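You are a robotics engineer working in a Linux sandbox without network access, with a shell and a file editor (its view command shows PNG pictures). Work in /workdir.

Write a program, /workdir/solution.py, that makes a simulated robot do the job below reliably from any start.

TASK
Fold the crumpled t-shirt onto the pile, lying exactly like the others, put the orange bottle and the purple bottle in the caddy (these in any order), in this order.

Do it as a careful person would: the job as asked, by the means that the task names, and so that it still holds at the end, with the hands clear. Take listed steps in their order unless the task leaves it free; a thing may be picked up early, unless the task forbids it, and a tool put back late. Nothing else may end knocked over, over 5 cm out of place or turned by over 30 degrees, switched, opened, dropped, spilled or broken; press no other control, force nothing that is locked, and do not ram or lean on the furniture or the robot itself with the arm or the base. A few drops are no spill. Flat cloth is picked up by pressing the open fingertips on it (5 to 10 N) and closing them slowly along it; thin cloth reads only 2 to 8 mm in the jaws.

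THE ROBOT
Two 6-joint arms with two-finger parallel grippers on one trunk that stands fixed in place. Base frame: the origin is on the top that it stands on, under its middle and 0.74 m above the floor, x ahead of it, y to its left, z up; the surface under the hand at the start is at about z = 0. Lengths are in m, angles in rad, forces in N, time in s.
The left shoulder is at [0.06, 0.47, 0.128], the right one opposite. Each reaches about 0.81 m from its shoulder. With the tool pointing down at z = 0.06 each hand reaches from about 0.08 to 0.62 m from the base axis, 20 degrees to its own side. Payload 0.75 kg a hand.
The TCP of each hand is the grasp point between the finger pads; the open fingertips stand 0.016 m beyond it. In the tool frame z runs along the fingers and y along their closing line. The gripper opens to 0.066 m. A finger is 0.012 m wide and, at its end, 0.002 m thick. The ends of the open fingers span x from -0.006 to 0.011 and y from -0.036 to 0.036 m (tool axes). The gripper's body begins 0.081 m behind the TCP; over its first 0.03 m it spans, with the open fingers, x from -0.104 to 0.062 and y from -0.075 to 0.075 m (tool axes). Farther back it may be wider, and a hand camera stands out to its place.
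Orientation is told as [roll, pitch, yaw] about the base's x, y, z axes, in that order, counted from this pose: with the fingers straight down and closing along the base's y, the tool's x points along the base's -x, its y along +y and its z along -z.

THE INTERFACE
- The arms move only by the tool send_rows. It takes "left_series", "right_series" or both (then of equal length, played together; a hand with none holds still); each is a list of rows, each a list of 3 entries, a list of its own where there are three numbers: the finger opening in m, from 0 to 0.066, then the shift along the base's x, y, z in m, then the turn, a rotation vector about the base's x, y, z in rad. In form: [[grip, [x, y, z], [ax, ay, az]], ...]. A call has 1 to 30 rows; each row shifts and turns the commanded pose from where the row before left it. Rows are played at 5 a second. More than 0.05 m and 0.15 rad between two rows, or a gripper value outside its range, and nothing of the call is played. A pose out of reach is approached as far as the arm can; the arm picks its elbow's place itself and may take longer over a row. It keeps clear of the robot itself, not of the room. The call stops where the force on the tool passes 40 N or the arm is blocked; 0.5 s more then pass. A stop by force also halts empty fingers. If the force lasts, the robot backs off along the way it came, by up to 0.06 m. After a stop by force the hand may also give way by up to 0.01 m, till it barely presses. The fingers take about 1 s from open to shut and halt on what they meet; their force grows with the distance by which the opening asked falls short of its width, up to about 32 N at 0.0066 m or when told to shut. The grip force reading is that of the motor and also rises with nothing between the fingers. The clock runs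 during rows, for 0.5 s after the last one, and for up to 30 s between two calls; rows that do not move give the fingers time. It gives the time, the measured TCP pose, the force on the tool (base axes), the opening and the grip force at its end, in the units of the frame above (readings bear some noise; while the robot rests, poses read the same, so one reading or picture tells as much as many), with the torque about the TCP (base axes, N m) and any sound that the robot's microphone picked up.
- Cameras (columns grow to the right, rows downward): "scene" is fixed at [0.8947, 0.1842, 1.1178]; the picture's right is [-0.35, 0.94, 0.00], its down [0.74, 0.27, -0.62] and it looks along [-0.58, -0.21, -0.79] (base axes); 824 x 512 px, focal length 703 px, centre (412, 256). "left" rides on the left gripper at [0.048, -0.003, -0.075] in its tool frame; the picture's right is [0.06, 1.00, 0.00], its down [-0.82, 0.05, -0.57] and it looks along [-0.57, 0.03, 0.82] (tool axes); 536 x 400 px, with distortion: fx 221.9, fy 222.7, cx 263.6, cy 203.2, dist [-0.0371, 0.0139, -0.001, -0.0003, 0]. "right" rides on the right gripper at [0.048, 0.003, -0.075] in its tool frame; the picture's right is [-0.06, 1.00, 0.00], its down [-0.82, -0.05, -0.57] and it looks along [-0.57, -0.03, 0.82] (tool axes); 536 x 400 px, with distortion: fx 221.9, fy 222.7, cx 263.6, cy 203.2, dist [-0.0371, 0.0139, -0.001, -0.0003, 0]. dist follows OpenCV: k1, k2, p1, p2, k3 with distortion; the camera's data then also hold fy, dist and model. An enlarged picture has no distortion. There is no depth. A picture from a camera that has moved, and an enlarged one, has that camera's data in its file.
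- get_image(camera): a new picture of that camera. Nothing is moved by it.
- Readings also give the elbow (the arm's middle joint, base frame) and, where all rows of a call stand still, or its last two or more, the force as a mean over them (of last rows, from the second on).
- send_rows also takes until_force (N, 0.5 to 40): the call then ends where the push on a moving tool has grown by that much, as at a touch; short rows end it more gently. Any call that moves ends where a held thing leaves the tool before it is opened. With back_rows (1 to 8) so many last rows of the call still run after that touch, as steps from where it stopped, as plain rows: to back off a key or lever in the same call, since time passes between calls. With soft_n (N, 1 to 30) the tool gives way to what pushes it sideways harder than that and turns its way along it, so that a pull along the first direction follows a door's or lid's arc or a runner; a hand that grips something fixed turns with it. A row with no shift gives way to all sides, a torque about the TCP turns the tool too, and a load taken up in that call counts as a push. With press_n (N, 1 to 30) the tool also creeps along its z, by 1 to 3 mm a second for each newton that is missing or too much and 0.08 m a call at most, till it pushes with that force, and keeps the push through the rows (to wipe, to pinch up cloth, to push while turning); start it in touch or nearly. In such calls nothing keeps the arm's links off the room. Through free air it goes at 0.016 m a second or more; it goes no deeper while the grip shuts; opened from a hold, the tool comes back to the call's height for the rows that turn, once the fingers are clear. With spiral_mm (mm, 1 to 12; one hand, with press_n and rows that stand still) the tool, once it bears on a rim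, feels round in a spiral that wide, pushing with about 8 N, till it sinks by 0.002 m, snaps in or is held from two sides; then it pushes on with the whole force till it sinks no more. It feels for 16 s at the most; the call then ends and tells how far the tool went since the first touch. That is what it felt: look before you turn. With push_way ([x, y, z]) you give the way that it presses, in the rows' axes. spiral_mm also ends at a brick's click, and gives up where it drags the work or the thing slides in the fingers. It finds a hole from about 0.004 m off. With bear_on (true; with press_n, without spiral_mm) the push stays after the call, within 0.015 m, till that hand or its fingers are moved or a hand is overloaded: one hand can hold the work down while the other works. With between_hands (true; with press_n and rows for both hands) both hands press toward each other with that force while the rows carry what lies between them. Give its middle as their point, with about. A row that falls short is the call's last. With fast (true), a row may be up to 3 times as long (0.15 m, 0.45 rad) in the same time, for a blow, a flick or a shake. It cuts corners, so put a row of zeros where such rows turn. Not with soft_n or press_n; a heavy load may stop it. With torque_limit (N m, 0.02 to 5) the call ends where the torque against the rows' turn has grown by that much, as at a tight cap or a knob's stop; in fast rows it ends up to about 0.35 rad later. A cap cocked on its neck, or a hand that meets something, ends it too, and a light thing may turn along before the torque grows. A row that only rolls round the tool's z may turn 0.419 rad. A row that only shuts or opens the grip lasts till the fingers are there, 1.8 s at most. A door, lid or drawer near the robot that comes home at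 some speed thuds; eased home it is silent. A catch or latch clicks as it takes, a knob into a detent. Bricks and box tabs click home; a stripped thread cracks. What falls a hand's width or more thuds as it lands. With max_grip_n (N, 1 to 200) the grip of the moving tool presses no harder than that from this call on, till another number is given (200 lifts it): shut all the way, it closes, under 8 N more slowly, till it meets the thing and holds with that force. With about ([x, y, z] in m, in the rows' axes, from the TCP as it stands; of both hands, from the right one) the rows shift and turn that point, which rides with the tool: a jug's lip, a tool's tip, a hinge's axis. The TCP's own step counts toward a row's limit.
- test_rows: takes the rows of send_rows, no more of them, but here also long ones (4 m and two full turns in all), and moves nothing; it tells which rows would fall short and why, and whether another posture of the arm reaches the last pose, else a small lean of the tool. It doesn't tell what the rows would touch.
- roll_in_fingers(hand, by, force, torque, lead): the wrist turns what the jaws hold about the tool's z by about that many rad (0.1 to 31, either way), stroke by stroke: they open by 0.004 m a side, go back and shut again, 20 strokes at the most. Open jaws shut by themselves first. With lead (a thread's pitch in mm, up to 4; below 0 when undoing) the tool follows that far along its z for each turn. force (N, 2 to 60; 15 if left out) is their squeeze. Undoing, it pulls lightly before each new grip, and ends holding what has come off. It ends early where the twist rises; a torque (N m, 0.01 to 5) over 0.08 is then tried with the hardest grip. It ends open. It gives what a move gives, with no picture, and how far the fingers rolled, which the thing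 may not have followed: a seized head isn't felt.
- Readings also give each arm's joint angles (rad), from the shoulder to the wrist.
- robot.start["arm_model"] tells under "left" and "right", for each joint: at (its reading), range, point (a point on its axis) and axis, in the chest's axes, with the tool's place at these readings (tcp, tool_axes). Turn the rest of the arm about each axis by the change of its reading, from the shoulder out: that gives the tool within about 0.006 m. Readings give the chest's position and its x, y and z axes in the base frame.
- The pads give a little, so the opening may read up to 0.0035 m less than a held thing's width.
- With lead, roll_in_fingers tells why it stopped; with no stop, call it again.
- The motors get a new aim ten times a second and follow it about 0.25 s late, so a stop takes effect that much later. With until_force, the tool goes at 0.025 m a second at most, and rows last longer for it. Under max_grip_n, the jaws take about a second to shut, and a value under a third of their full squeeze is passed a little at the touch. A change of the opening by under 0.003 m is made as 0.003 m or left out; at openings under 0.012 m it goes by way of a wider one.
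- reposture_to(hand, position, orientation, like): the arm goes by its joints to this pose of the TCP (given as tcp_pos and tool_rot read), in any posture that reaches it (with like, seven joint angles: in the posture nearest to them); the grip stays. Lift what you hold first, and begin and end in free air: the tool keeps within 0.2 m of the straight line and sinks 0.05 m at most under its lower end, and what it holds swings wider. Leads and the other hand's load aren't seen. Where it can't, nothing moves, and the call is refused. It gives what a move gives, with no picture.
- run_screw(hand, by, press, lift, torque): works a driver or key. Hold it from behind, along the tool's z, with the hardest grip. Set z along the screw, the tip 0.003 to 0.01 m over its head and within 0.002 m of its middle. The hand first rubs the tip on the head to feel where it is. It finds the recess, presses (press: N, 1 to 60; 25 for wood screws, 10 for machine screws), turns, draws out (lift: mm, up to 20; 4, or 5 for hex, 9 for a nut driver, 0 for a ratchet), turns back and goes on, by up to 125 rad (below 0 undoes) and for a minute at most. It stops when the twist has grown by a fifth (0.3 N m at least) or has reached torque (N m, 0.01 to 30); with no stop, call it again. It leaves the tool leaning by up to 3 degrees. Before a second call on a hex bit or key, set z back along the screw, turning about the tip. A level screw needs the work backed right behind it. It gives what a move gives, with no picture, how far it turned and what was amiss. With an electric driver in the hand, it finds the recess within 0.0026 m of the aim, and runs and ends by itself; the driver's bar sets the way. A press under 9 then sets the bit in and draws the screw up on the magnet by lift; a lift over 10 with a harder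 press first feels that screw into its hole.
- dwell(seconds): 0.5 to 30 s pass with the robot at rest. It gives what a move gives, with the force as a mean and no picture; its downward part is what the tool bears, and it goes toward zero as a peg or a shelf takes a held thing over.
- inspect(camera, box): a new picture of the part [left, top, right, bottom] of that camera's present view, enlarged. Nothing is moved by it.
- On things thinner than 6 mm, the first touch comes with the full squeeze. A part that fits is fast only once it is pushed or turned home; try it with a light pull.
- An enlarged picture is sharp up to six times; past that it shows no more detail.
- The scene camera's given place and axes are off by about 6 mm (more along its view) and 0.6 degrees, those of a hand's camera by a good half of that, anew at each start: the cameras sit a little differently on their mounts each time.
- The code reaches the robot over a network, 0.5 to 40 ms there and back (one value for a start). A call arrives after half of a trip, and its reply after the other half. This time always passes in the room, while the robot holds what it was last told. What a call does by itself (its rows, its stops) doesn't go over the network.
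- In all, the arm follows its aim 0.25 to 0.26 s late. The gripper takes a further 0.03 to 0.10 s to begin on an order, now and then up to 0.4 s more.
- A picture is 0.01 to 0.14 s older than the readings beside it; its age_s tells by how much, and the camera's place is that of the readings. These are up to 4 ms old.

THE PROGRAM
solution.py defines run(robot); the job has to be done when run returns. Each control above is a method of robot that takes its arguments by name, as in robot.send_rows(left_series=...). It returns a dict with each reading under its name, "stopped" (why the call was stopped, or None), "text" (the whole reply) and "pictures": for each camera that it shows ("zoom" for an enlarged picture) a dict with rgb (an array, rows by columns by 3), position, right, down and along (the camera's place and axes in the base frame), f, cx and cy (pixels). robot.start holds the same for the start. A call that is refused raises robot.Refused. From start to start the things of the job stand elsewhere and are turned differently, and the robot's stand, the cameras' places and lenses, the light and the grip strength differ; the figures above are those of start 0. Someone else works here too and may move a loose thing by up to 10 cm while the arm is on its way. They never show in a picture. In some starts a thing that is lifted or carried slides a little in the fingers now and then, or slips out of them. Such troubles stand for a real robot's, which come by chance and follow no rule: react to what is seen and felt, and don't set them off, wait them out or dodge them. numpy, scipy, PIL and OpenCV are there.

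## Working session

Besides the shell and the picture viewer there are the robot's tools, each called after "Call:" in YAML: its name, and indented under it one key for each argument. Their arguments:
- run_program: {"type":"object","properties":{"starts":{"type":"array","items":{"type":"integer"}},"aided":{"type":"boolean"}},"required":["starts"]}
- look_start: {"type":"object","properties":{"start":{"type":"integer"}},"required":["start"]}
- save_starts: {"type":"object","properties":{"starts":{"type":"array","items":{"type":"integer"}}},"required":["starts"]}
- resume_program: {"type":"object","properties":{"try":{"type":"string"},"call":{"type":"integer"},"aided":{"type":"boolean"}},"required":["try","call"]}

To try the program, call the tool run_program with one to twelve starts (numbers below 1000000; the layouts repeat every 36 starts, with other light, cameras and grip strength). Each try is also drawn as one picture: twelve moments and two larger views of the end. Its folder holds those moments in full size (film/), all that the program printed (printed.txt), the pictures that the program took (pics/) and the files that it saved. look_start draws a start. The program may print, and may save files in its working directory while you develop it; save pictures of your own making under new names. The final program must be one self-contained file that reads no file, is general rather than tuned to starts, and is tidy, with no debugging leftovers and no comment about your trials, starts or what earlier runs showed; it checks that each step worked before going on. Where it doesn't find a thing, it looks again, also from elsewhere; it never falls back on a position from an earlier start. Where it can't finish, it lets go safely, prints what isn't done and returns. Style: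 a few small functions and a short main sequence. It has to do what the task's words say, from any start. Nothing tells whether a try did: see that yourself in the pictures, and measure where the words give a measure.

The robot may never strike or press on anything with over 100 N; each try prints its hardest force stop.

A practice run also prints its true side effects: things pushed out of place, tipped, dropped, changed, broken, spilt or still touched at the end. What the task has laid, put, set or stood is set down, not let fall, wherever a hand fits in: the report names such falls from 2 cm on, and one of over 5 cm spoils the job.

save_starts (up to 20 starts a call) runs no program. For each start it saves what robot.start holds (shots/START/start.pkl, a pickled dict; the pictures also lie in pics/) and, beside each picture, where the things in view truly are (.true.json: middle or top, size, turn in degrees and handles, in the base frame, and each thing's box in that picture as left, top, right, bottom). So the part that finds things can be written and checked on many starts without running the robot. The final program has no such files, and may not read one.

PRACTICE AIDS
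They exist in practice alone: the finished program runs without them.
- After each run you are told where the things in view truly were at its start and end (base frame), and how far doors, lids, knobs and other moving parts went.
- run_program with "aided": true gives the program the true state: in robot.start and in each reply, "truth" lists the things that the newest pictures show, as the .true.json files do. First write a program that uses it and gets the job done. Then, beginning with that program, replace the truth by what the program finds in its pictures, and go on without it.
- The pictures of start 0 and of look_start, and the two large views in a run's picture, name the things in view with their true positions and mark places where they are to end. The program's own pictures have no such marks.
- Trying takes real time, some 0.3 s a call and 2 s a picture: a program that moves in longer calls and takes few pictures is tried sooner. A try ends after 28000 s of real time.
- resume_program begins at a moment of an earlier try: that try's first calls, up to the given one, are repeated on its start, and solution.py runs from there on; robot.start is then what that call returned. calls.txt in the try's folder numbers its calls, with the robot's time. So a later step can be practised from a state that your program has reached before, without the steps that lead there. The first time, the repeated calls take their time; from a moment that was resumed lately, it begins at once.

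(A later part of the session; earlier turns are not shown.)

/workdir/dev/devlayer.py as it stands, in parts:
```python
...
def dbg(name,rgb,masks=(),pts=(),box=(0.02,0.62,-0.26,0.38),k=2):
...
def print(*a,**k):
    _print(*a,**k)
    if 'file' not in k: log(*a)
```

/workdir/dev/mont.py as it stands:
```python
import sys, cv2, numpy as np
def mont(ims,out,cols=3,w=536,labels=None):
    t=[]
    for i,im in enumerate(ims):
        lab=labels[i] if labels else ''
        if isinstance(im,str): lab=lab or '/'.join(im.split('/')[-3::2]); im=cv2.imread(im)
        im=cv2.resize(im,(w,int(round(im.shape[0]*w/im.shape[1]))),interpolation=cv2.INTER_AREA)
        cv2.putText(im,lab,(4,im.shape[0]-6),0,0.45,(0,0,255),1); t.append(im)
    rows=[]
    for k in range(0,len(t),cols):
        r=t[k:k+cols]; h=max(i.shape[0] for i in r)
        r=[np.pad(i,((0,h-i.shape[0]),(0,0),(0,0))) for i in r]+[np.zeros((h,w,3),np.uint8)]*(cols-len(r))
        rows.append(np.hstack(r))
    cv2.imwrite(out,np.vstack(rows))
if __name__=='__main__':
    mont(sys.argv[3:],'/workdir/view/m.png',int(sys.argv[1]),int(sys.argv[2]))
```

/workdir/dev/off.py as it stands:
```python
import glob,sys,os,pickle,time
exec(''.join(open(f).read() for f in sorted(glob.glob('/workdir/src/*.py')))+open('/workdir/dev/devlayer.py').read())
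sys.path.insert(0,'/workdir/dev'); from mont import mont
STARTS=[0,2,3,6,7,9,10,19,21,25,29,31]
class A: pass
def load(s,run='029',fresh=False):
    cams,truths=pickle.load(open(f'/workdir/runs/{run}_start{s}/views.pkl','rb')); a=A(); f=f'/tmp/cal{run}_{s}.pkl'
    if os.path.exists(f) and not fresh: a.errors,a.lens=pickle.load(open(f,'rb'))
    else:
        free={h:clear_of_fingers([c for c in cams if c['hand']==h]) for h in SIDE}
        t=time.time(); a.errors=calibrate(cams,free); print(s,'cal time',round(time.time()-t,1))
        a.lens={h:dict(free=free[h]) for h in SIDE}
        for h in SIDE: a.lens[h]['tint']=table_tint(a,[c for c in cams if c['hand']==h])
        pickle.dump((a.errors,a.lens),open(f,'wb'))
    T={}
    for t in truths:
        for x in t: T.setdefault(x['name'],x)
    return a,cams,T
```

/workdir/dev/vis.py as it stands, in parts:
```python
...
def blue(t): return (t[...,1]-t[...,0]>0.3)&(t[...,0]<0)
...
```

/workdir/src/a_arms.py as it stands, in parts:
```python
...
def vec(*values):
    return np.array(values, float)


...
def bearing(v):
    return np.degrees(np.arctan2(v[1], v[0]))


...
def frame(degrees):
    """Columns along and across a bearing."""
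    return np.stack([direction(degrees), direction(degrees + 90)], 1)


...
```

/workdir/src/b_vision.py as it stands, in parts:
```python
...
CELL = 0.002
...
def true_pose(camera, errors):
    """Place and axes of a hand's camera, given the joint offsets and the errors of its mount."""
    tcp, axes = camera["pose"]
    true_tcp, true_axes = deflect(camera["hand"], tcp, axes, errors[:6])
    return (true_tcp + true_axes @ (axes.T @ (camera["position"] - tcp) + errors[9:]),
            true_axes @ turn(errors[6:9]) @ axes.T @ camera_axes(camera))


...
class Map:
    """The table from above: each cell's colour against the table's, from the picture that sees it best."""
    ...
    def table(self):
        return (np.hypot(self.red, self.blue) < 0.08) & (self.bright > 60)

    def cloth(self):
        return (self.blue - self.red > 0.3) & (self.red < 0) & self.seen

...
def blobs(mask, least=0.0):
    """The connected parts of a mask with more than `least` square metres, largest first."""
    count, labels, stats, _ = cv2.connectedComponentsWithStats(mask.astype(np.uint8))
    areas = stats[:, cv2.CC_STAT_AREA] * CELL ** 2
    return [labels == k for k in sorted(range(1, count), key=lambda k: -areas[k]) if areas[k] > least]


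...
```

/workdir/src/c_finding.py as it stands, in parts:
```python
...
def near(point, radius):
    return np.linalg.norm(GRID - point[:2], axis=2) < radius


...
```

Call:
run_program:
  starts: [3,4,5,17]
  aided: true

```text
start 3: the program ran to its end; ended at 55 s after 46 calls; force stops 1, the hardest at 40 N; side effects: shirt board was pushed out of place; picture: runs/030_start3/film.png
truly, at the start (base frame, m): painting t-shirt middle [0.359, 0.074, 0.032], its own corners (two of the hem, then the upper outer ends) [[0.438, 0.083, 0.001], [0.366, 0.072, 0.001], [0.304, 0.171, 0.001], [0.418, 0.001, 0.001]], the middle of its top edge [0.273, 0.093, 0.005], 21% lying open; orange bottle middle [0.437, -0.242, 0.044], turned 119.0 degrees; paint caddy top [0.258, -0.292, 0.004], turned 90.0 degrees; purple bottle middle [0.35, -0.348, 0.044], turned 19.0 degrees; caddy middle [0.258, -0.292, 0.02], turned 90.0 degrees
truly, at the end (base frame, m): painting t-shirt middle [0.359, 0.074, 0.032], its own corners (two of the hem, then the upper outer ends) [[0.438, 0.083, 0.001], [0.366, 0.072, 0.001], [0.304, 0.171, 0.001], [0.418, 0.001, 0.001]], the middle of its top edge [0.273, 0.093, 0.005], 21% lying open; orange bottle middle [0.437, -0.242, 0.044], turned 119.0 degrees; paint caddy top [0.258, -0.292, 0.004], turned 90.0 degrees; purple bottle middle [0.35, -0.348, 0.044], turned 19.0 degrees; folded t-shirt middle [0.319, 0.316, 0.039], turned 92.0 degrees; folded t-shirt middle [0.298, 0.309, 0.018], turned 88.0 degrees; shirt board middle [0.299, 0.305, 0.004], turned 88.0 degrees; caddy middle [0.258, -0.292, 0.02], turned 90.0 degrees
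> home [ 0.338  0.498 20.23 ] [([0.331, 0.502], 21.0), ([0.324, 0.497], 20.0), ([0.328, 0.498], 21.0)]
> out [0.29 0.29 3.  ] [ 0.306  0.302 -2.886] [([0.305, 0.308], -1.0), ([0.298, 0.308], -3.0), ([0.301, 0.305], -2.0)]
> back [ 0.313  0.511 -2.635] [([0.319, 0.316], 2.0), ([0.298, 0.309], -2.0), ([0.299, 0.305], -2.0)]

start 4: the program ran to its end; ended at 63 s after 47 calls; force stops 0; side effects: none; picture: runs/030_start4/film.png
truly, at the start (base frame, m): painting t-shirt middle [0.283, 0.006, 0.032], its own corners (two of the hem, then the upper outer ends) [[0.362, 0.019, 0.001], [0.29, 0.003, 0.001], [0.223, 0.099, 0.001], [0.347, -0.065, 0.001]], the middle of its top edge [0.197, 0.019, 0.005], 20% lying open; orange bottle middle [0.371, -0.307, 0.044], turned -54.0 degrees; paint caddy top [0.257, -0.357, 0.004], turned 74.0 degrees; purple bottle middle [0.434, -0.386, 0.044], turned -46.0 degrees; folded t-shirt middle [0.324, 0.429, 0.039], turned 78.0 degrees; shirt board middle [0.32, 0.428, 0.004], turned 77.0 degrees; caddy middle [0.257, -0.357, 0.02], turned 74.0 degrees
truly, at the end (base frame, m): painting t-shirt middle [0.283, 0.005, 0.032], its own corners (two of the hem, then the upper outer ends) [[0.362, 0.019, 0.001], [0.29, 0.003, 0.001], [0.223, 0.099, 0.001], [0.347, -0.065, 0.001]], the middle of its top edge [0.197, 0.019, 0.005], 21% lying open; orange bottle middle [0.371, -0.307, 0.044], turned -54.0 degrees; purple bottle middle [0.434, -0.386, 0.044], turned -46.0 degrees; folded t-shirt middle [0.329, 0.427, 0.039], turned 77.0 degrees; folded t-shirt middle [0.322, 0.431, 0.018], turned 76.0 degrees; shirt board middle [0.324, 0.425, 0.004], turned 77.0 degrees
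> home [  0.324   0.427 -13.479] [([0.324, 0.429], -12.0), ([0.317, 0.433], -14.0), ([0.32, 0.428], -13.0)]
> out [ 0.29  0.29 -8.  ] [  0.296   0.302 -10.711] [([0.296, 0.305], -10.0), ([0.288, 0.311], -11.0), ([0.291, 0.303], -10.0)]
> back [  0.329   0.425 -13.567] [([0.329, 0.427], -13.0), ([0.322, 0.431], -14.0), ([0.324, 0.425], -13.0)]

start 5: the program ran to its end; ended at 66 s after 47 calls; force stops 1, the hardest at 42 N; side effects: none; picture: runs/030_start5/film.png
truly, at the start (base frame, m): painting t-shirt middle [0.36, 0.081, 0.032], its own corners (two of the hem, then the upper outer ends) [[0.433, 0.113, 0.001], [0.367, 0.08, 0.001], [0.279, 0.157, 0.001], [0.438, 0.028, 0.001]], the middle of its top edge [0.273, 0.074, 0.005], 20% lying open; orange bottle middle [0.435, -0.262, 0.044], turned 98.0 degrees; paint caddy top [0.27, -0.267, 0.004], turned 87.0 degrees; purple bottle middle [0.368, -0.388, 0.044], turned -3.0 degrees; folded t-shirt middle [0.378, 0.463, 0.039], turned 66.0 degrees; folded t-shirt middle [0.372, 0.46, 0.018], turned 64.0 degrees; shirt board middle [0.374, 0.462, 0.004], turned 65.0 degrees; caddy middle [0.27, -0.267, 0.02], turned 87.0 degrees
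truly, at the end (base frame, m): painting t-shirt middle [0.348, 0.179, 0.022], its own corners (two of the hem, then the upper outer ends) [[0.433, 0.149, 0.002], [0.343, 0.187, 0.001], [0.299, 0.34, 0.001], [0.418, 0.029, 0.001]], the middle of its top edge [0.245, 0.186, 0.002], 33% lying open; orange bottle middle [0.435, -0.262, 0.044], turned 98.0 degrees; paint caddy top [0.27, -0.267, 0.004], turned 87.0 degrees; purple bottle middle [0.368, -0.388, 0.044], turned -3.0 degrees; folded t-shirt middle [0.379, 0.461, 0.039], turned 65.0 degrees; folded t-shirt middle [0.373, 0.458, 0.018], turned 63.0 degrees; shirt board middle [0.374, 0.461, 0.004], turned 64.0 degrees; caddy middle [0.27, -0.267, 0.02], turned 87.0 degrees
> home [  0.373   0.462 -25.352] [([0.378, 0.463], -24.0), ([0.372, 0.46], -26.0), ([0.374, 0.462], -25.0)]
> out [ 0.29  0.29 -8.  ] [ 0.32   0.287 -8.65 ] [([0.323, 0.289], -8.0), ([0.315, 0.295], -10.0), ([0.318, 0.287], -9.0)]
> back [  0.375   0.462 -25.839] [([0.379, 0.461], -25.0), ([0.373, 0.458], -27.0), ([0.374, 0.461], -26.0)]

start 17: the program ran to its end; ended at 55 s after 46 calls; force stops 1, the hardest at 44 N; side effects: shirt board was pushed out of place; picture: runs/030_start17/film.png
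truly, at the start (base frame, m): painting t-shirt middle [0.232, 0.045, 0.032], its own corners (two of the hem, then the upper outer ends) [[0.308, 0.021, 0.001], [0.237, 0.04, 0.001], [0.221, 0.156, 0.001], [0.257, -0.046, 0.001]], the middle of its top edge [0.161, 0.096, 0.005], 21% lying open; orange bottle middle [0.369, -0.221, 0.044], turned 26.0 degrees; paint caddy top [0.236, -0.239, 0.004], turned 76.0 degrees; purple bottle middle [0.33, -0.324, 0.044], turned -83.0 degrees; caddy middle [0.236, -0.239, 0.02], turned 76.0 degrees
truly, at the end (base frame, m): painting t-shirt middle [0.232, 0.045, 0.032], its own corners (two of the hem, then the upper outer ends) [[0.308, 0.021, 0.001], [0.237, 0.04, 0.001], [0.221, 0.156, 0.001], [0.257, -0.046, 0.001]], the middle of its top edge [0.161, 0.096, 0.005], 21% lying open; orange bottle middle [0.369, -0.221, 0.044], turned 26.0 degrees; paint caddy top [0.236, -0.239, 0.004], turned 76.0 degrees; purple bottle middle [0.33, -0.324, 0.044], turned -83.0 degrees; folded t-shirt middle [0.327, 0.312, 0.039], turned 91.0 degrees; folded t-shirt middle [0.318, 0.31, 0.018], turned 89.0 degrees; shirt board middle [0.321, 0.307, 0.004], turned 89.0 degrees; caddy middle [0.236, -0.239, 0.02], turned 76.0 degrees
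> home [ 0.332  0.473 16.303] [([0.335, 0.479], 18.0), ([0.328, 0.472], 16.0), ([0.333, 0.475], 17.0)]
> out [0.29 0.29 3.  ] [ 0.314  0.303 -2.033] [([0.32, 0.308], 0.0), ([0.313, 0.307], -2.0), ([0.316, 0.305], -1.0)]
> back [ 0.331  0.516 -0.793] [([0.327, 0.312], 1.0), ([0.318, 0.31], -1.0), ([0.321, 0.307], -1.0)]
```

```bash
cd /workdir && for s in 3 4 17; do grep -v "survey\|look" runs/030_start$s/log.txt | cut -c1-330; done; python3 dev/mont.py 3 600 runs/030_start3/film/*.png | head; ls runs/030_start3/film
```

```text
> home [ 0.338  0.498 20.23 ] [([0.331, 0.502], 21.0), ([0.324, 0.497], 20.0), ([0.328, 0.498], 21.0)]
[30] run.push_board t=31.1 w=49 | l [365 651  22] e[-1  1 10] F[0 0 2] g0.0659 
[31] run.push_board t=32.5 w=52 | l [366 651   5] e[0 1 5] F[-1  2  9] g0.0655 
[32] run.push_board t=37.2 w=59 | l [362 407   7] e[-1  4  7] F[ 4  2 -2] g0.0659 
[33] run.push_board t=38.7 w=61 | l [358 449 164] e[-2  0  4] F[ 0  0 -2] g0.0659 
> out [0.29 0.29 3.  ] [ 0.306  0.302 -2.886] [([0.305, 0.308], -1.0), ([0.298, 0.308], -3.0), ([0.301, 0.305], -2.0)]
[39] run.push_board t=46.8 w=75 | l [300 218 203] e[ -7  49 191] F[-2 21 10] g0.0659 {'left hand out of reach, approached as far as the arm can': 'row 12 (row 12: the arm would meet the other arm; short by 0.014 m and 0.087 rad)'}
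[40] run.push_board t=47.5 w=76 | l [301 218 202] e[ -6  49 202] F[ 1 20 13] g0.0659 {'left hand out of reach, approached as far as the arm can': "row 1 (row 1: the arm would meet the robot's body; short by 0.002 m and 0.0 rad)"}
[41] run.push_board t=48.3 w=76 | l [302 217 201] e[ -81 -182  201] F[ 1 20 14] g0.0659 {'left hand out of reach, approached as far as the arm can': "row 1 (row 1: the arm would meet the robot's body; short by 0.011 m and 0.035 rad)"}
[42] run.push_board t=50.2 w=79 | l [362 324  44] e[ -37  -32 -116] F[3 0 6] g0.0659 {'stopped': 'stopped in row 7 (left hand): the force on the tool passed its limit at 40 N (the readings are from after the stop); the commanded pose is now the measured one', 'stops so far': '1, the hardest at 40 N', 'stopped in row 7 (left hand
> back [ 0.313  0.511 -2.635] [([0.319, 0.316], 2.0), ([0.298, 0.309], -2.0), ([0.299, 0.305], -2.0)]
> home [  0.324   0.427 -13.479] [([0.324, 0.429], -12.0), ([0.317, 0.433], -14.0), ([0.32, 0.428], -13.0)]
[30] run.push_board t=30.7 w=44 | l [349 560  16] e[0 2 4] F[1 0 2] g0.0659 
[31] run.push_board t=32.0 w=46 | l [349 559   3] e[1 1 3] F[ 0  3 18] g0.0653 
[32] run.push_board t=35.5 w=51 | l [301 406  10] e[ 2  8 10] F[4 2 4] g0.0659 
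[33] run.push_board t=37.1 w=52 | l [303 447 163] e[-1  3  3] F[ 0  0 -2] g0.0659 
> out [ 0.29  0.29 -8.  ] [  0.296   0.302 -10.711] [([0.296, 0.305], -10.0), ([0.288, 0.311], -11.0), ([0.291, 0.303], -10.0)]
[39] run.push_board t=45.4 w=65 | l [292 213 188] e[ 29  40 176] F[ 3 -4  4] g0.0659 {'stopped': 'stopped in row 14 (left hand): the arm was blocked (hand on the other arm); the commanded pose is now the measured one', 'left hand out of reach, approached as far as the arm can': 'row 13 (row 13: the arm would meet the other arm; 
[40] run.push_board t=52.0 w=73 | l [268 192   4] e[ 5 19  4] F[-5 12 28] g0.0653 {'stops so far': 1}
[41] run.push_board t=53.5 w=79 | l [261 178   1] e[-2  5  1] F[-2  3  0] g0.0659 {'stops so far': 1}
[42] run.push_board t=57.0 w=87 | l [285 321   2] e[-6 -2  2] F[ 1 -4  0] g0.0659 {'stops so far': 1}
[43] run.push_board t=58.5 w=89 | l [275 281 155] e[-5  3 -5] F[ 0  0 -3] g0.0659 {'stops so far': 1}
> back [  0.329   0.425 -13.567] [([0.329, 0.427], -13.0), ([0.322, 0.431], -14.0), ([0.324, 0.425], -13.0)]
> home [ 0.332  0.473 16.303] [([0.335, 0.479], 18.0), ([0.328, 0.472], 16.0), ([0.333, 0.475], 17.0)]
[30] run.push_board t=31.1 w=48 | l [359 622  22] e[-3  2 10] F[1 0 2] g0.066 
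[31] run.push_board t=32.4 w=50 | l [360 621   5] e[-2  0  5] F[-1  1  5] g0.0657 
[32] run.push_board t=37.1 w=58 | l [350 409   9] e[-4  7  9] F[2 2 1] g0.066 
[33] run.push_board t=38.7 w=60 | l [349 450 165] e[-3  2  5] F[ 0  1 -2] g0.066 
> out [0.29 0.29 3.  ] [ 0.314  0.303 -2.033] [([0.32, 0.308], 0.0), ([0.313, 0.307], -2.0), ([0.316, 0.305], -1.0)]
[39] run.push_board t=46.9 w=73 | l [322 210 199] e[  0  41 187] F[-1 24 14] g0.066 {'left hand out of reach, approached as far as the arm can': 'row 13 (row 13: the arm would meet the other arm; short by 0.019 m and 0.105 rad)'}
[40] run.push_board t=47.6 w=74 | l [322 210 199] e[  1  41 199] F[-2 22 15] g0.066 {'left hand out of reach, approached as far as the arm can': "row 1 (row 1: the arm would meet the robot's body; short by 0.004 m and 0.0 rad)"}
[41] run.push_board t=48.4 w=75 | l [324 209 197] e[ -51 -162  197] F[ 2 20 18] g0.066 {'left hand out of reach, approached as far as the arm can': "row 1 (row 1: the arm would meet the robot's body; short by 0.011 m and 0.017 rad)"}
[42] run.push_board t=50.3 w=77 | l [350 290  46] e[ -38  -37 -114] F[-2  0  8] g0.0657 {'stopped': 'stopped in row 7 (left hand): the force on the tool passed its limit at 44 N (the readings are from after the stop); the commanded pose is now the measured one', 'stops so far': '1, the hardest at 44 N', 'stopped in row 7 (left h
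> back [ 0.331  0.516 -0.793] [([0.327, 0.312], 1.0), ([0.318, 0.31], -1.0), ([0.321, 0.307], -1.0)]
00_0s.png
01_6s.png
02_13s.png
03_19s.png
04_26s.png
05_31s.png
06_31s.png
07_37s.png
08_44s.png
09_50s.png
10_55s.png
11_55s.png
```

View /workdir/runs/030_start17/film.png

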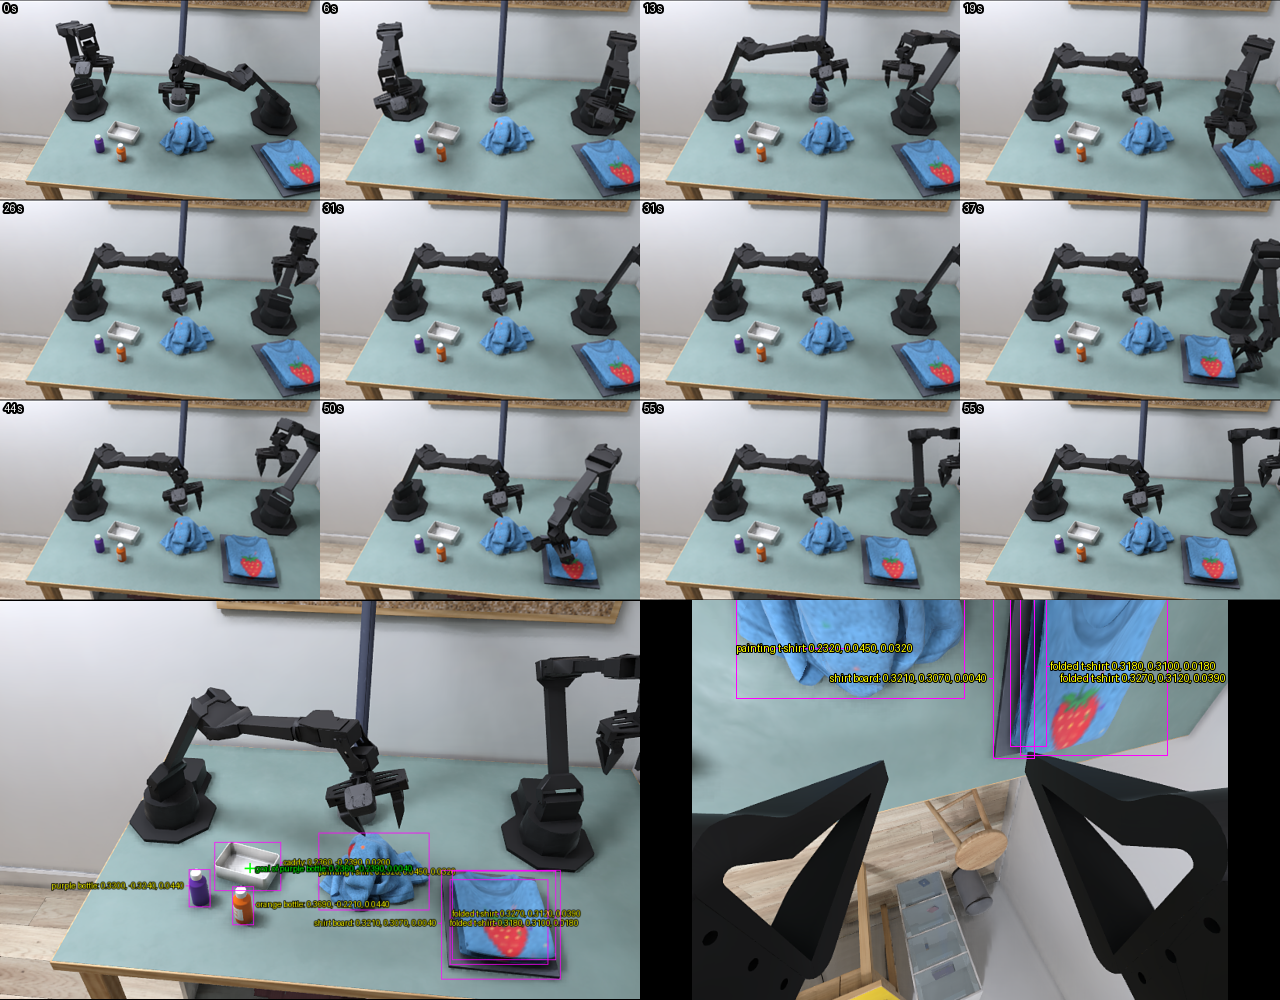

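```bash
cd /workdir && cat > /tmp/a.py <<'EOF'
exec(open('/workdir/dev/off.py').read())
ims=[];labs=[]
for run,s in [('030',s) for s in(3,4,5,17)]+[('029',s) for s in (0,2,6,9,10,19,25,31)]:
    a,cams,T=load(s,run); t=T['painting t-shirt']; c=vec(*t['centre'][:2])
    V=[Map(a,[cam],0.004) for cam in cams]
    votes=sum((v.table()&v.seen).astype(int) for v in V); seen=sum(v.seen.astype(int) for v in V); cl=sum(v.cloth().astype(int) for v in V)
    m=binary_fill_holes((votes<=0.15*seen)&(cl>0)&near(c,0.2)); m=blobs(m)[0]
    d=[np.linalg.norm(true_pose(cam,a.errors[cam['hand']])[0][:2]-c+vec(0.08,0))+(1-V[k].seen[m].mean())*3 for k,cam in enumerate(cams)]
    k=int(np.argmin(d)); c0=np.round(c/CELL)*CELL
    ims.append(dbg(None,V[k].rgb,[m],[p[:2] for p in t['own_corners'][2:]]+[t['neck'][:2]],box=(max(c0[0]-0.16,-0.06),c0[0]+0.16,c0[1]-0.16,c0[1]+0.16),k=3)[...,::-1].copy()); labs.append(f'{s} cam{k}')
    oc=np.array(t['own_corners'])[:,:2]-c; ang=bearing(oc[2]-oc[3]); print(s,round(ang),(oc@frame(ang)*1000).round().astype(int).tolist(),t['top_z'],t['lies_open'])
mont(ims,'/workdir/view/m.png',4,480,labs)
EOF
python3 /tmp/a.py
```

```text
3 cal time 4.8
3 124 [[-37, -71], [-6, -5], [111, -8], [-93, -8]] 0.111 0.21
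4 cal time 4.2
4 127 [[-37, -71], [-7, -4], [110, -8], [-95, -8]] 0.111 0.2
5 cal time 5.0
5 141 [[-37, -71], [-6, -4], [111, -8], [-94, -8]] 0.111 0.2
17 cal time 4.5
17 100 [[-37, -71], [-6, -4], [111, -9], [-94, -9]] 0.111 0.21
0 106 [[-36, -71], [-6, -4], [111, -8], [-95, -8]] 0.111 0.21
2 123 [[-37, -70], [-7, -4], [111, -8], [-94, -8]] 0.111 0.21
6 118 [[-37, -70], [-6, -3], [111, -8], [-95, -8]] 0.111 0.21
9 138 [[-37, -71], [-7, -5], [111, -9], [-95, -9]] 0.111 0.2
10 145 [[-37, -71], [-7, -5], [111, -9], [-94, -9]] 0.111 0.21
19 109 [[-36, -71], [-6, -4], [111, -9], [-94, -9]] 0.111 0.21
25 142 [[-36, -71], [-5, -4], [111, -8], [-94, -8]] 0.111 0.2
31 99 [[-37, -71], [-6, -4], [111, -8], [-94, -8]] 0.111 0.21
```

View /workdir/view/m.png

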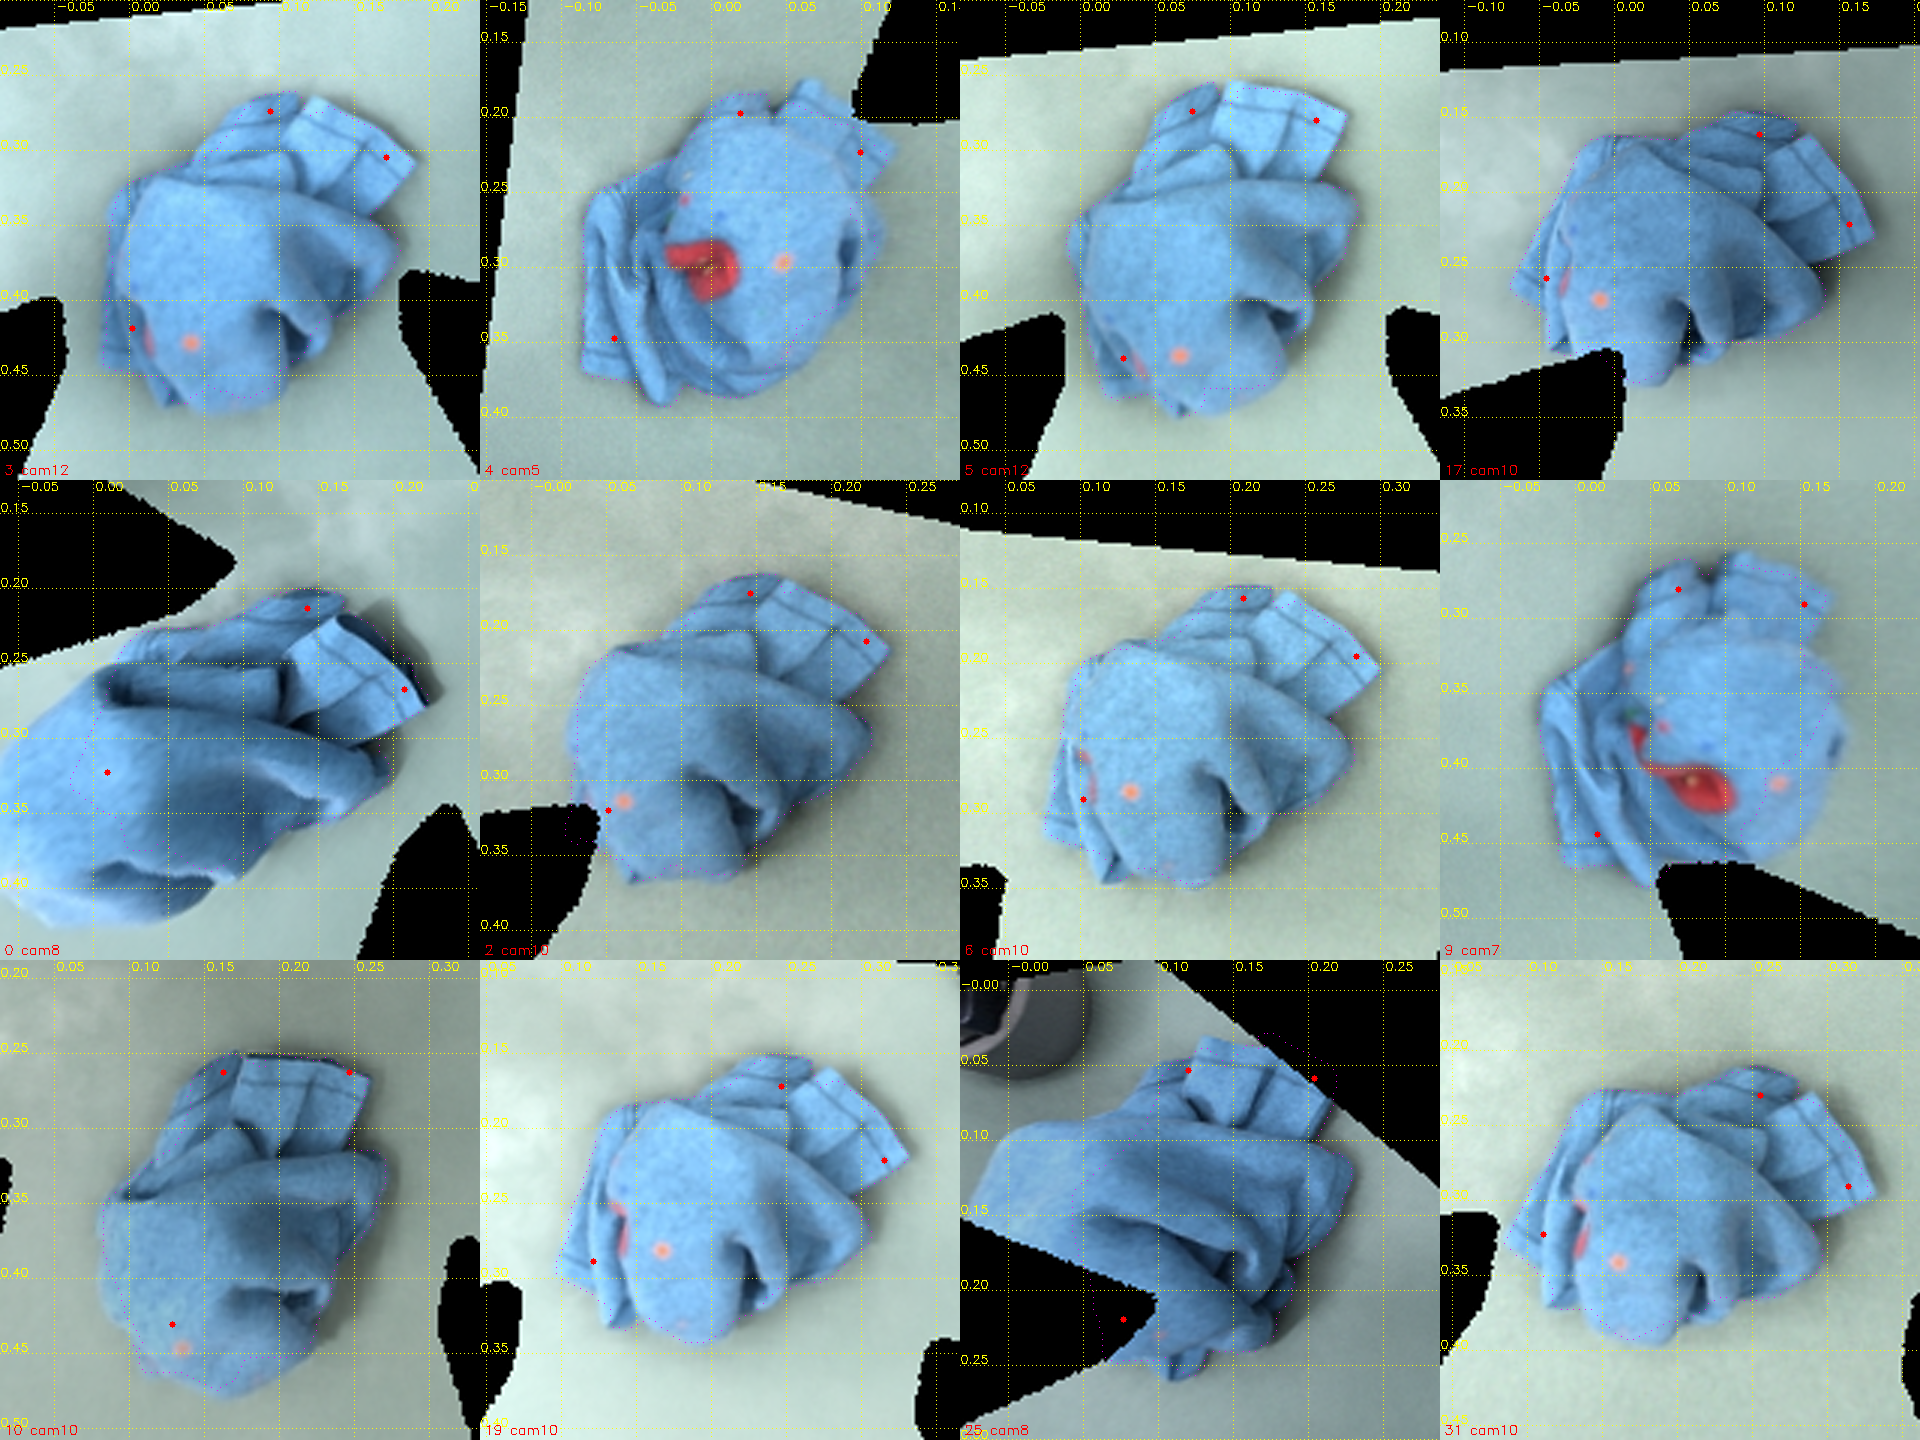

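```bash
cd /workdir && for r in 010 011 012; do echo == $r; sed -n '/^def run/,$p' runs/${r}_start1/solution.py | cut -c1-330; done; cut -c1-250 runs/012_start1/printed.txt | tail -12;  cut -c1-250 runs/016_start1/printed.txt | head -12; cut -c1-250 runs/011_start1/printed.txt | tail -12
```

```text
== 010
def run(robot):
    b=Rob(robot,st('009_start1',38),CAL1)
    def both(x,z,lean,w=0.093): return {'left':(V(x,0.08+w,z),hand(-30,lean)),'right':(V(x,0.08-w,z+0.015),hand(35,lean))}
    b.mv(both(0.33,0.25,30),both(0.22,0.44,60),both(0.15,0.44,60),{'n':3},step=0.035); b.see()
    b.mv(both(0.14,0.41,55),both(0.25,0.29,35),both(0.40,0.13,20),both(0.52,0.012,20),step=0.025); b.shot()
    r=b.mv({h:(None,None,0.03) for h in SH}); print(r['text'])
    b.mv(b.rel(V(0,0,0.08))); b.park(); b.shot()
== 011
def run(robot):
    b=Rob(robot,None,CAL1)
    a=b.aim('left'); print(deflect('left',a[0]-0.016*a[1][:,2],a[1],-b.cal['left'][:6])[0]-b.cmd['left'][0])
    def t(tag,rows,**kw):
        t0=b.last['time_s']; r=b.call('send_rows',left_series=rows,**kw); print(tag,round(r['time_s']-t0,2),r['left_gripper_width'])
    Z=[0,0,0]
    for g in (0.03,0,0.03): t(f'zero {g}',[[g,Z,Z]])
    for g in (0,0.03): t(f'tiny {g}',[[g,[1e-5,0,1e-5],[1e-5,0,0]]])
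    for g in (0,0.03): t(f'1mm {g}',[[g,[1e-3,0,0],Z]])
    for g in (0.,0.03): b.mv({'left':(None,None,g)},tag='mv')
    for g in (0.,0.03): b.mv({h:(None,None,g) for h in SH},tag='mv2')
    t('fast',[[0.03,[0,-0.1,-0.05],Z],[0.03,[0,-0.05,0],Z]],fast=True); b.log()
== 012
def run(robot):
    b=Rob(robot,st('006_start1',22),CAL1)
    yc=0.08; w=0.21
    def both(x,z,lean=0,ww=w): return {'left':(V(x,yc+ww,z),tool(-80,lean,-40)),'right':(V(x,yc-ww,z),tool(-60,lean,60))}
    b.mv(both(0.09,0.30,15),tag='back',step=0.03); b.see()
    b.mv({**both(0.09,0.27,10),'n':3},both(0.17,0.18,5),both(0.30,0.07,0),both(0.375,0.012,0),step=0.025,tag='lay')
    b.drop(); b.park(); b.shot()
[23] back t=24.5 w=27 | l [ 92 291 299] e[ 2  1 -1] F[ 0  1 -4] g0.004 | r [  91 -127  297] e[ 0  4 -3] F[0 6 2] g0.0032 
   truth  c [0.087, 0.074, 0.217] own [[0.097, -0.062, 0.032], [0.098, 0.227, 0.043], [0.081, 0.295, 0.284], [0.087, -0.117, 0.299]] neck [0.059, 0.085, 0.184] top 0.317 open 0.15 corners [[0.103, -0.133, 0.294], [0.09, 0.311, 0.284], [0.078, 0.308, 
[25] lay t=28.9 w=56 | l [367 290  11] e[-7 -1  0] F[-4  0  1] g0.004 | r [ 366 -131   10] e[-9  0 -2] F[-4 -2  1] g0.0032 
[26] drop t=30.4 w=69 | l [370 292  62] e[ -5   2 -10] F[ 0 -1 -2] g0.0299 | r [ 370 -134   56] e[ -5  -4 -17] F[-1  0 -2] g0.0302 
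[27] park t=33.0 w=77 | l [249 449 198] e[-1 -1 -2] F[ 1  0 -1] g0.0299 | r [ 251 -348  200] e[1 2 0] F[2 2 2] g0.0302 
   truth  c [0.289, 0.081, 0.007] own [[0.128, -0.048, 0.002], [0.118, 0.225, 0.002], [0.353, 0.309, 0.009], [0.367, -0.114, 0.018]] neck [0.238, 0.089, 0.007] top 0.04 open 0.63 corners [[0.38, -0.133, 0.025], [0.384, 0.303, 0.002], [0.117, 0.232, 0
[29] hover t=36.0 w=5 | l [130 225  21] e[-1  0  5] F[0 0 1] g0.0389 | r [137 -56  18] e[-2 -1  2] F[0 2 2] g0.0392 
[30] touch t=36.9 w=13 | l [129 225   7] e[-1  0  3] F[-1  0  2] g0.0389 | r [137 -55   6] e[-3 -1  2] F[0 2 2] g0.0392 
[31] shut t=38.8 w=27 | l [130 221   3] e[ 0 -3 -1] F[ 0 -2 11] g0.0029 | r [138 -51   3] e[-2  2 -1] F[ 0  1 10] g0.0032 
[32] lift t=43.8 w=57 | l [528 221 432] e[-2 -4 -8] F[ 0 -1  1] g0.0029 | r [527 -52 428] e[ -3   3 -12] F[-1 -1  0] g0.0029 
   truth  c [0.541, 0.071, 0.245] own [[0.519, -0.044, 0.413], [0.521, 0.219, 0.427], [0.507, 0.233, 0.108], [0.59, -0.118, 0.158]] neck [0.538, 0.067, 0.054] top 0.448 open 0.15 corners [[0.597, -0.133, 0.164], [0.54, 0.262, 0.114], [0.493, 0.23, 0.
[34] lay t=47.0 w=79 | l [301 224 180] e[  1  -1 -10] F[ 4 -4  0] g0.0029 | r [298 -52 185] e[-2  3 -5] F[1 1 1] g0.0029 
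   truth  c [0.398, 0.071, 0.049] own [[0.282, -0.052, 0.182], [0.292, 0.223, 0.178], [0.466, 0.227, 0.001], [0.418, -0.122, 0.009]] neck [0.576, 0.063, 0.002] top 0.204 open 0.59 corners [[0.514, 0.246, 0.004], [0.286, 0.222, 0.178], [0.277, -0.051,
[36] lay t=49.3 w=96 | l [109 224  11] e[-1 -1 -1] F[ 0 -2  2] g0.0029 | r [109 -56   9] e[-2 -1 -3] F[1 3 2] g0.0029 
   truth  c [0.315, 0.072, 0.005] own [[0.092, -0.055, 0.007], [0.101, 0.223, 0.008], [0.407, 0.238, 0.001], [0.401, -0.142, 0.01]] neck [0.512, 0.072, 0.002] top 0.028 open 0.91 corners [[0.483, 0.204, 0.002], [0.094, 0.222, 0.008], [0.087, -0.054, 
[38] fold t=51.3 w=109 | l [111 147  10] e[ 0  7 -5] F[-1  4  2] g0.0029 | r [109 -56   7] e[-1 -1 -5] F[1 1 2] g0.0029 
[39] drop t=52.9 w=118 | l [110 145  62] e[  0   5 -13] F[ 1  0 -3] g0.0295 | r [109 -56   7] e[-1 -1 -5] F[0 0 2] g0.0029 
[40]  t=54.6 w=133 | l [200 329 145] e[ 0 -1 -5] F[ 2 -1  0] g0.0295 | r [109 -57   7] e[-2 -2 -5] F[0 1 2] g0.0029 
zero 0 1.1 0.0
zero 0.03 1.1 0.0299
tiny 0 1.2 0.0
tiny 0.03 1.1 0.0299
1mm 0 1.2 0.0
1mm 0.03 1.3 0.0299
[8] mv t=9.7 w=8 | l [308 477 309] e[ 1  0 -1] F[-2  0 -1] g0.0 | r [ 308 -332  322] e[0 0 0] F[0 1 0] g0.0659 
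[9] mv t=10.8 w=9 | l [308 477 309] e[ 1  0 -1] F[ 0  0 -1] g0.0299 | r [ 308 -332  322] e[0 0 0] F[-1 -1  0] g0.0659 
[10] mv2 t=12.3 w=11 | l [309 477 309] e[ 1  0 -1] F[-1  0 -1] g0.0 | r [ 308 -331  321] e[0 1 0] F[3 2 3] g0.0 
[11] mv2 t=13.5 w=12 | l [309 477 309] e[ 1  0 -1] F[-1  0 -1] g0.0299 | r [ 308 -331  322] e[0 1 0] F[1 0 0] g0.0299 
fast 0.9 0.0299
[12]  t=14.4 w=13 | l [309 326 257] e[  -1 -146  -53] F[-2  2 -2] g0.0299 | r [ 308 -331  322] e[0 1 0] F[-1  0  0] g0.0299 
```

```bash
cd /workdir && sed -n '/^def run/,$p' runs/006_start1/solution.py | cut -c1-330; cut -c1-250 runs/006_start1/printed.txt | tail -24; ls runs/006_start1/pics runs/012_start1/pics
```

```text
def run(robot):
    b=Bot(robot,st('005_start1',13))
    b.go({'right':(b.cmd['right'][0]+V(0,0,0.004),)})
    b.go({'left':(None,None,0.),'right':(None,None,0.),'n':8},{'n':3},tag='close')
    b.go({'left':(b.cmd['left'][0]+V(0,0,0.06),),'right':(b.cmd['right'][0]+V(0,0,0.06),)},tag='up')
    b.see(); b.pic('left'); b.pic('right')
    b.go({'left':(V(0.25,0.24,0.18),tool(-30)),'right':(V(0.32,-0.10,0.18),tool(0,15,60))},tag='spread')
    b.see()
    b.go({'left':(V(0.28,0.30,0.33),tool(-20,30,-30)),'right':(V(0.28,-0.12,0.33),tool(20,30,45))},tag='spread')
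    b.see()
    b.go({'left':(V(0.3,0.32,0.48),tool(-20,70,-30)),'right':(V(0.3,-0.14,0.48),tool(20,70,45))},tag='spread')
    b.see()
[14]  t=11.2 w=9 | l [0.1955 0.112  0.0195] e[1 0 5] F[0.8, 0.6, 9.1] g0.04/0.0 | r [ 0.3461 -0.0236  0.0225] e[-2 -2  3] F[-2.8, -4.7, 13.3] g0.0403/1.9 
[15] close t=17.6 w=100 | l [0.1966 0.1116 0.0191] e[2 0 4] F[1.9, -1.2, 12.4] g0.004/24.8 | r [ 0.3466 -0.0223  0.0217] e[-1  0  3] F[-1.7, -2.3, 7.6] g0.0032/24.8 
[16] up t=18.5 w=110 | l [0.1935 0.1183 0.0639] e[ -2   6 -11] F[-0.5, -0.5, -2.4] g0.004/25.5 | r [ 0.3435 -0.0273  0.0596] e[ -4  -5 -19] F[-1.2, 0.5, -3.4] g0.0032/25.0 
   truth  c [0.271, 0.043, 0.035] own [[0.35, 0.061, 0.001], [0.279, 0.044, 0.001], [0.184, 0.116, 0.034], [0.337, -0.029, 0.043]] neck [0.182, 0.052, 0.005] top 0.106 open 0.2 corners [[0.381, -0.019, 0.015], [0.26, 0.15, 0.004], [0.155, 0.065, 0.00
[20] spread t=20.2 w=131 | l [0.2489 0.2393 0.1761] e[-1 -1 -4] F[0.6, -1.2, -2.0] g0.004/24.8 | r [ 0.3198 -0.0971  0.1732] e[ 0  3 -7] F[3.4, 5.6, -0.2] g0.0032/25.2 
   truth  c [0.292, 0.075, 0.096] own [[0.35, 0.062, 0.002], [0.279, 0.142, 0.001], [0.242, 0.238, 0.146], [0.313, -0.098, 0.157]] neck [0.242, 0.072, 0.027] top 0.18 open 0.23 corners [[0.353, -0.102, 0.126], [0.263, 0.252, 0.145], [0.233, 0.255, 0.
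[22] spread t=21.8 w=144 | l [0.2767 0.2949 0.3235] e[-3 -5 -7] F[-0.5, -3.2, -2.4] g0.004/25.4 | r [ 0.2784 -0.1153  0.3174] e[ -2   5 -13] F[1.0, 2.7, -3.0] g0.0032/25.2 
   truth  c [0.287, 0.085, 0.232] own [[0.283, -0.036, 0.038], [0.325, 0.241, 0.07], [0.283, 0.286, 0.297], [0.277, -0.117, 0.298]] neck [0.256, 0.098, 0.207] top 0.335 open 0.16 corners [[0.302, 0.303, 0.299], [0.267, 0.3, 0.313], [0.254, -0.12, 0.2
[24] spread t=23.8 w=159 | l [0.3005 0.3099 0.4727] e[  1 -10  -7] F[0.5, -7.0, -1.2] g0.004/24.7 | r [ 0.2952 -0.1265  0.4721] e[-5 14 -8] F[1.9, 10.0, 4.7] g0.0032/25.0 
   truth  c [0.315, 0.091, 0.399] own [[0.334, -0.03, 0.21], [0.348, 0.236, 0.238], [0.319, 0.292, 0.459], [0.304, -0.119, 0.454]] neck [0.293, 0.106, 0.372] top 0.496 open 0.16 corners [[0.338, -0.113, 0.446], [0.332, 0.314, 0.467], [0.291, 0.307, 0
runs/006_start1/pics:
021_scene.json
021_scene.png
022_left.json
022_left.png
023_right.json
023_right.png
025_scene.json
025_scene.png
027_scene.json
027_scene.png
029_scene.json
029_scene.png

runs/012_start1/pics:
030_scene.json
030_scene.png
035_zoom.json
035_zoom.png
```

```bash
cd /workdir && cat > /tmp/a.py <<'EOF'
exec(open('/workdir/dev/off.py').read())
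ims=[];labs=[]
for s in STARTS:
    a,cams,T=load(s)
    v=Map(a,cams[1:2],0.04)
    box=(0.1,0.54,-0.46,-0.02)
    ch=np.clip(np.dstack([128+v.red*500,128+0*v.red,128+v.blue*500]),0,255)
    ims.append(np.hstack([dbg(None,v.rgb,box=box,k=1),dbg(None,ch,box=box,k=1)])[...,::-1].copy()); labs.append(str(s))
    b=T['caddy']; c=vec(*b['centre'][:2])
    m=near(c,0.025); r=near(c,0.13)&~near(c,0.09)&v.seen
    print(s,np.round([v.red[m].mean(),v.red[m].std(),v.blue[m].mean(),v.blue[m].std()],3),v.rgb[m].mean(0).round(),np.median(v.rgb[r],0),np.percentile(v.red[r],[10,50,80]),np.percentile(v.blue[r],[10,50,80]))
mont(ims,'/workdir/view/m.png',3,660,labs)
EOF
python3 /tmp/a.py
```

```text
0 [0.156 0.006 0.007 0.006] [223. 225. 227.] [150. 178. 178.] [-0.012  0.003  0.013] [-0.017  0.     0.01 ]
2 [0.126 0.004 0.061 0.009] [254. 254. 253.] [173. 197. 185.] [-0.005  0.003  0.009] [-0.009  0.005  0.013]
3 [0.109 0.003 0.003 0.002] [255. 224. 201.] [198. 193. 174.] [-0.002  0.007  0.012] [-0.001  0.008  0.015]
6 [0.045 0.001 0.078 0.001] [255. 255. 255.] [225. 232. 214.] [-0.001  0.008  0.03 ] [-0.017  0.005  0.035]
7 [0.085 0.028 0.029 0.013] [254. 249. 232.] [180. 192. 175.] [-0.003  0.003  0.009] [-0.013  0.009  0.016]
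9 [0.152 0.005 0.015 0.005] [237. 235. 234.] [154. 178. 176.] [-0.007  0.004  0.011] [-0.006  0.006  0.012]
10 [0.161 0.007 0.001 0.004] [249. 253. 253.] [177. 212. 213.] [-0.011  0.003  0.011] [-0.017  0.     0.009]
19 [0.13  0.002 0.023 0.003] [254. 254. 254.] [211. 240. 237.] [-0.002  0.006  0.017] [-0.009  0.007  0.023]
21 [0.135 0.005 0.024 0.006] [254. 253. 253.] [168. 193. 189.] [-0.01   0.003  0.013] [-0.01   0.006  0.015]
25 [0.162 0.    0.017 0.   ] [0. 0. 0.] [161. 190. 188.] [-0.001  0.009  0.015] [-0.004  0.007  0.012]
29 [0.129 0.002 0.005 0.002] [255. 255. 255.] [177. 202. 203.] [-0.001  0.006  0.012] [-0.001  0.009  0.014]
31 [0.127 0.016 0.019 0.014] [224. 236. 235.] [148. 178. 174.] [-0.006  0.003  0.01 ] [-0.017  0.001  0.012]
```

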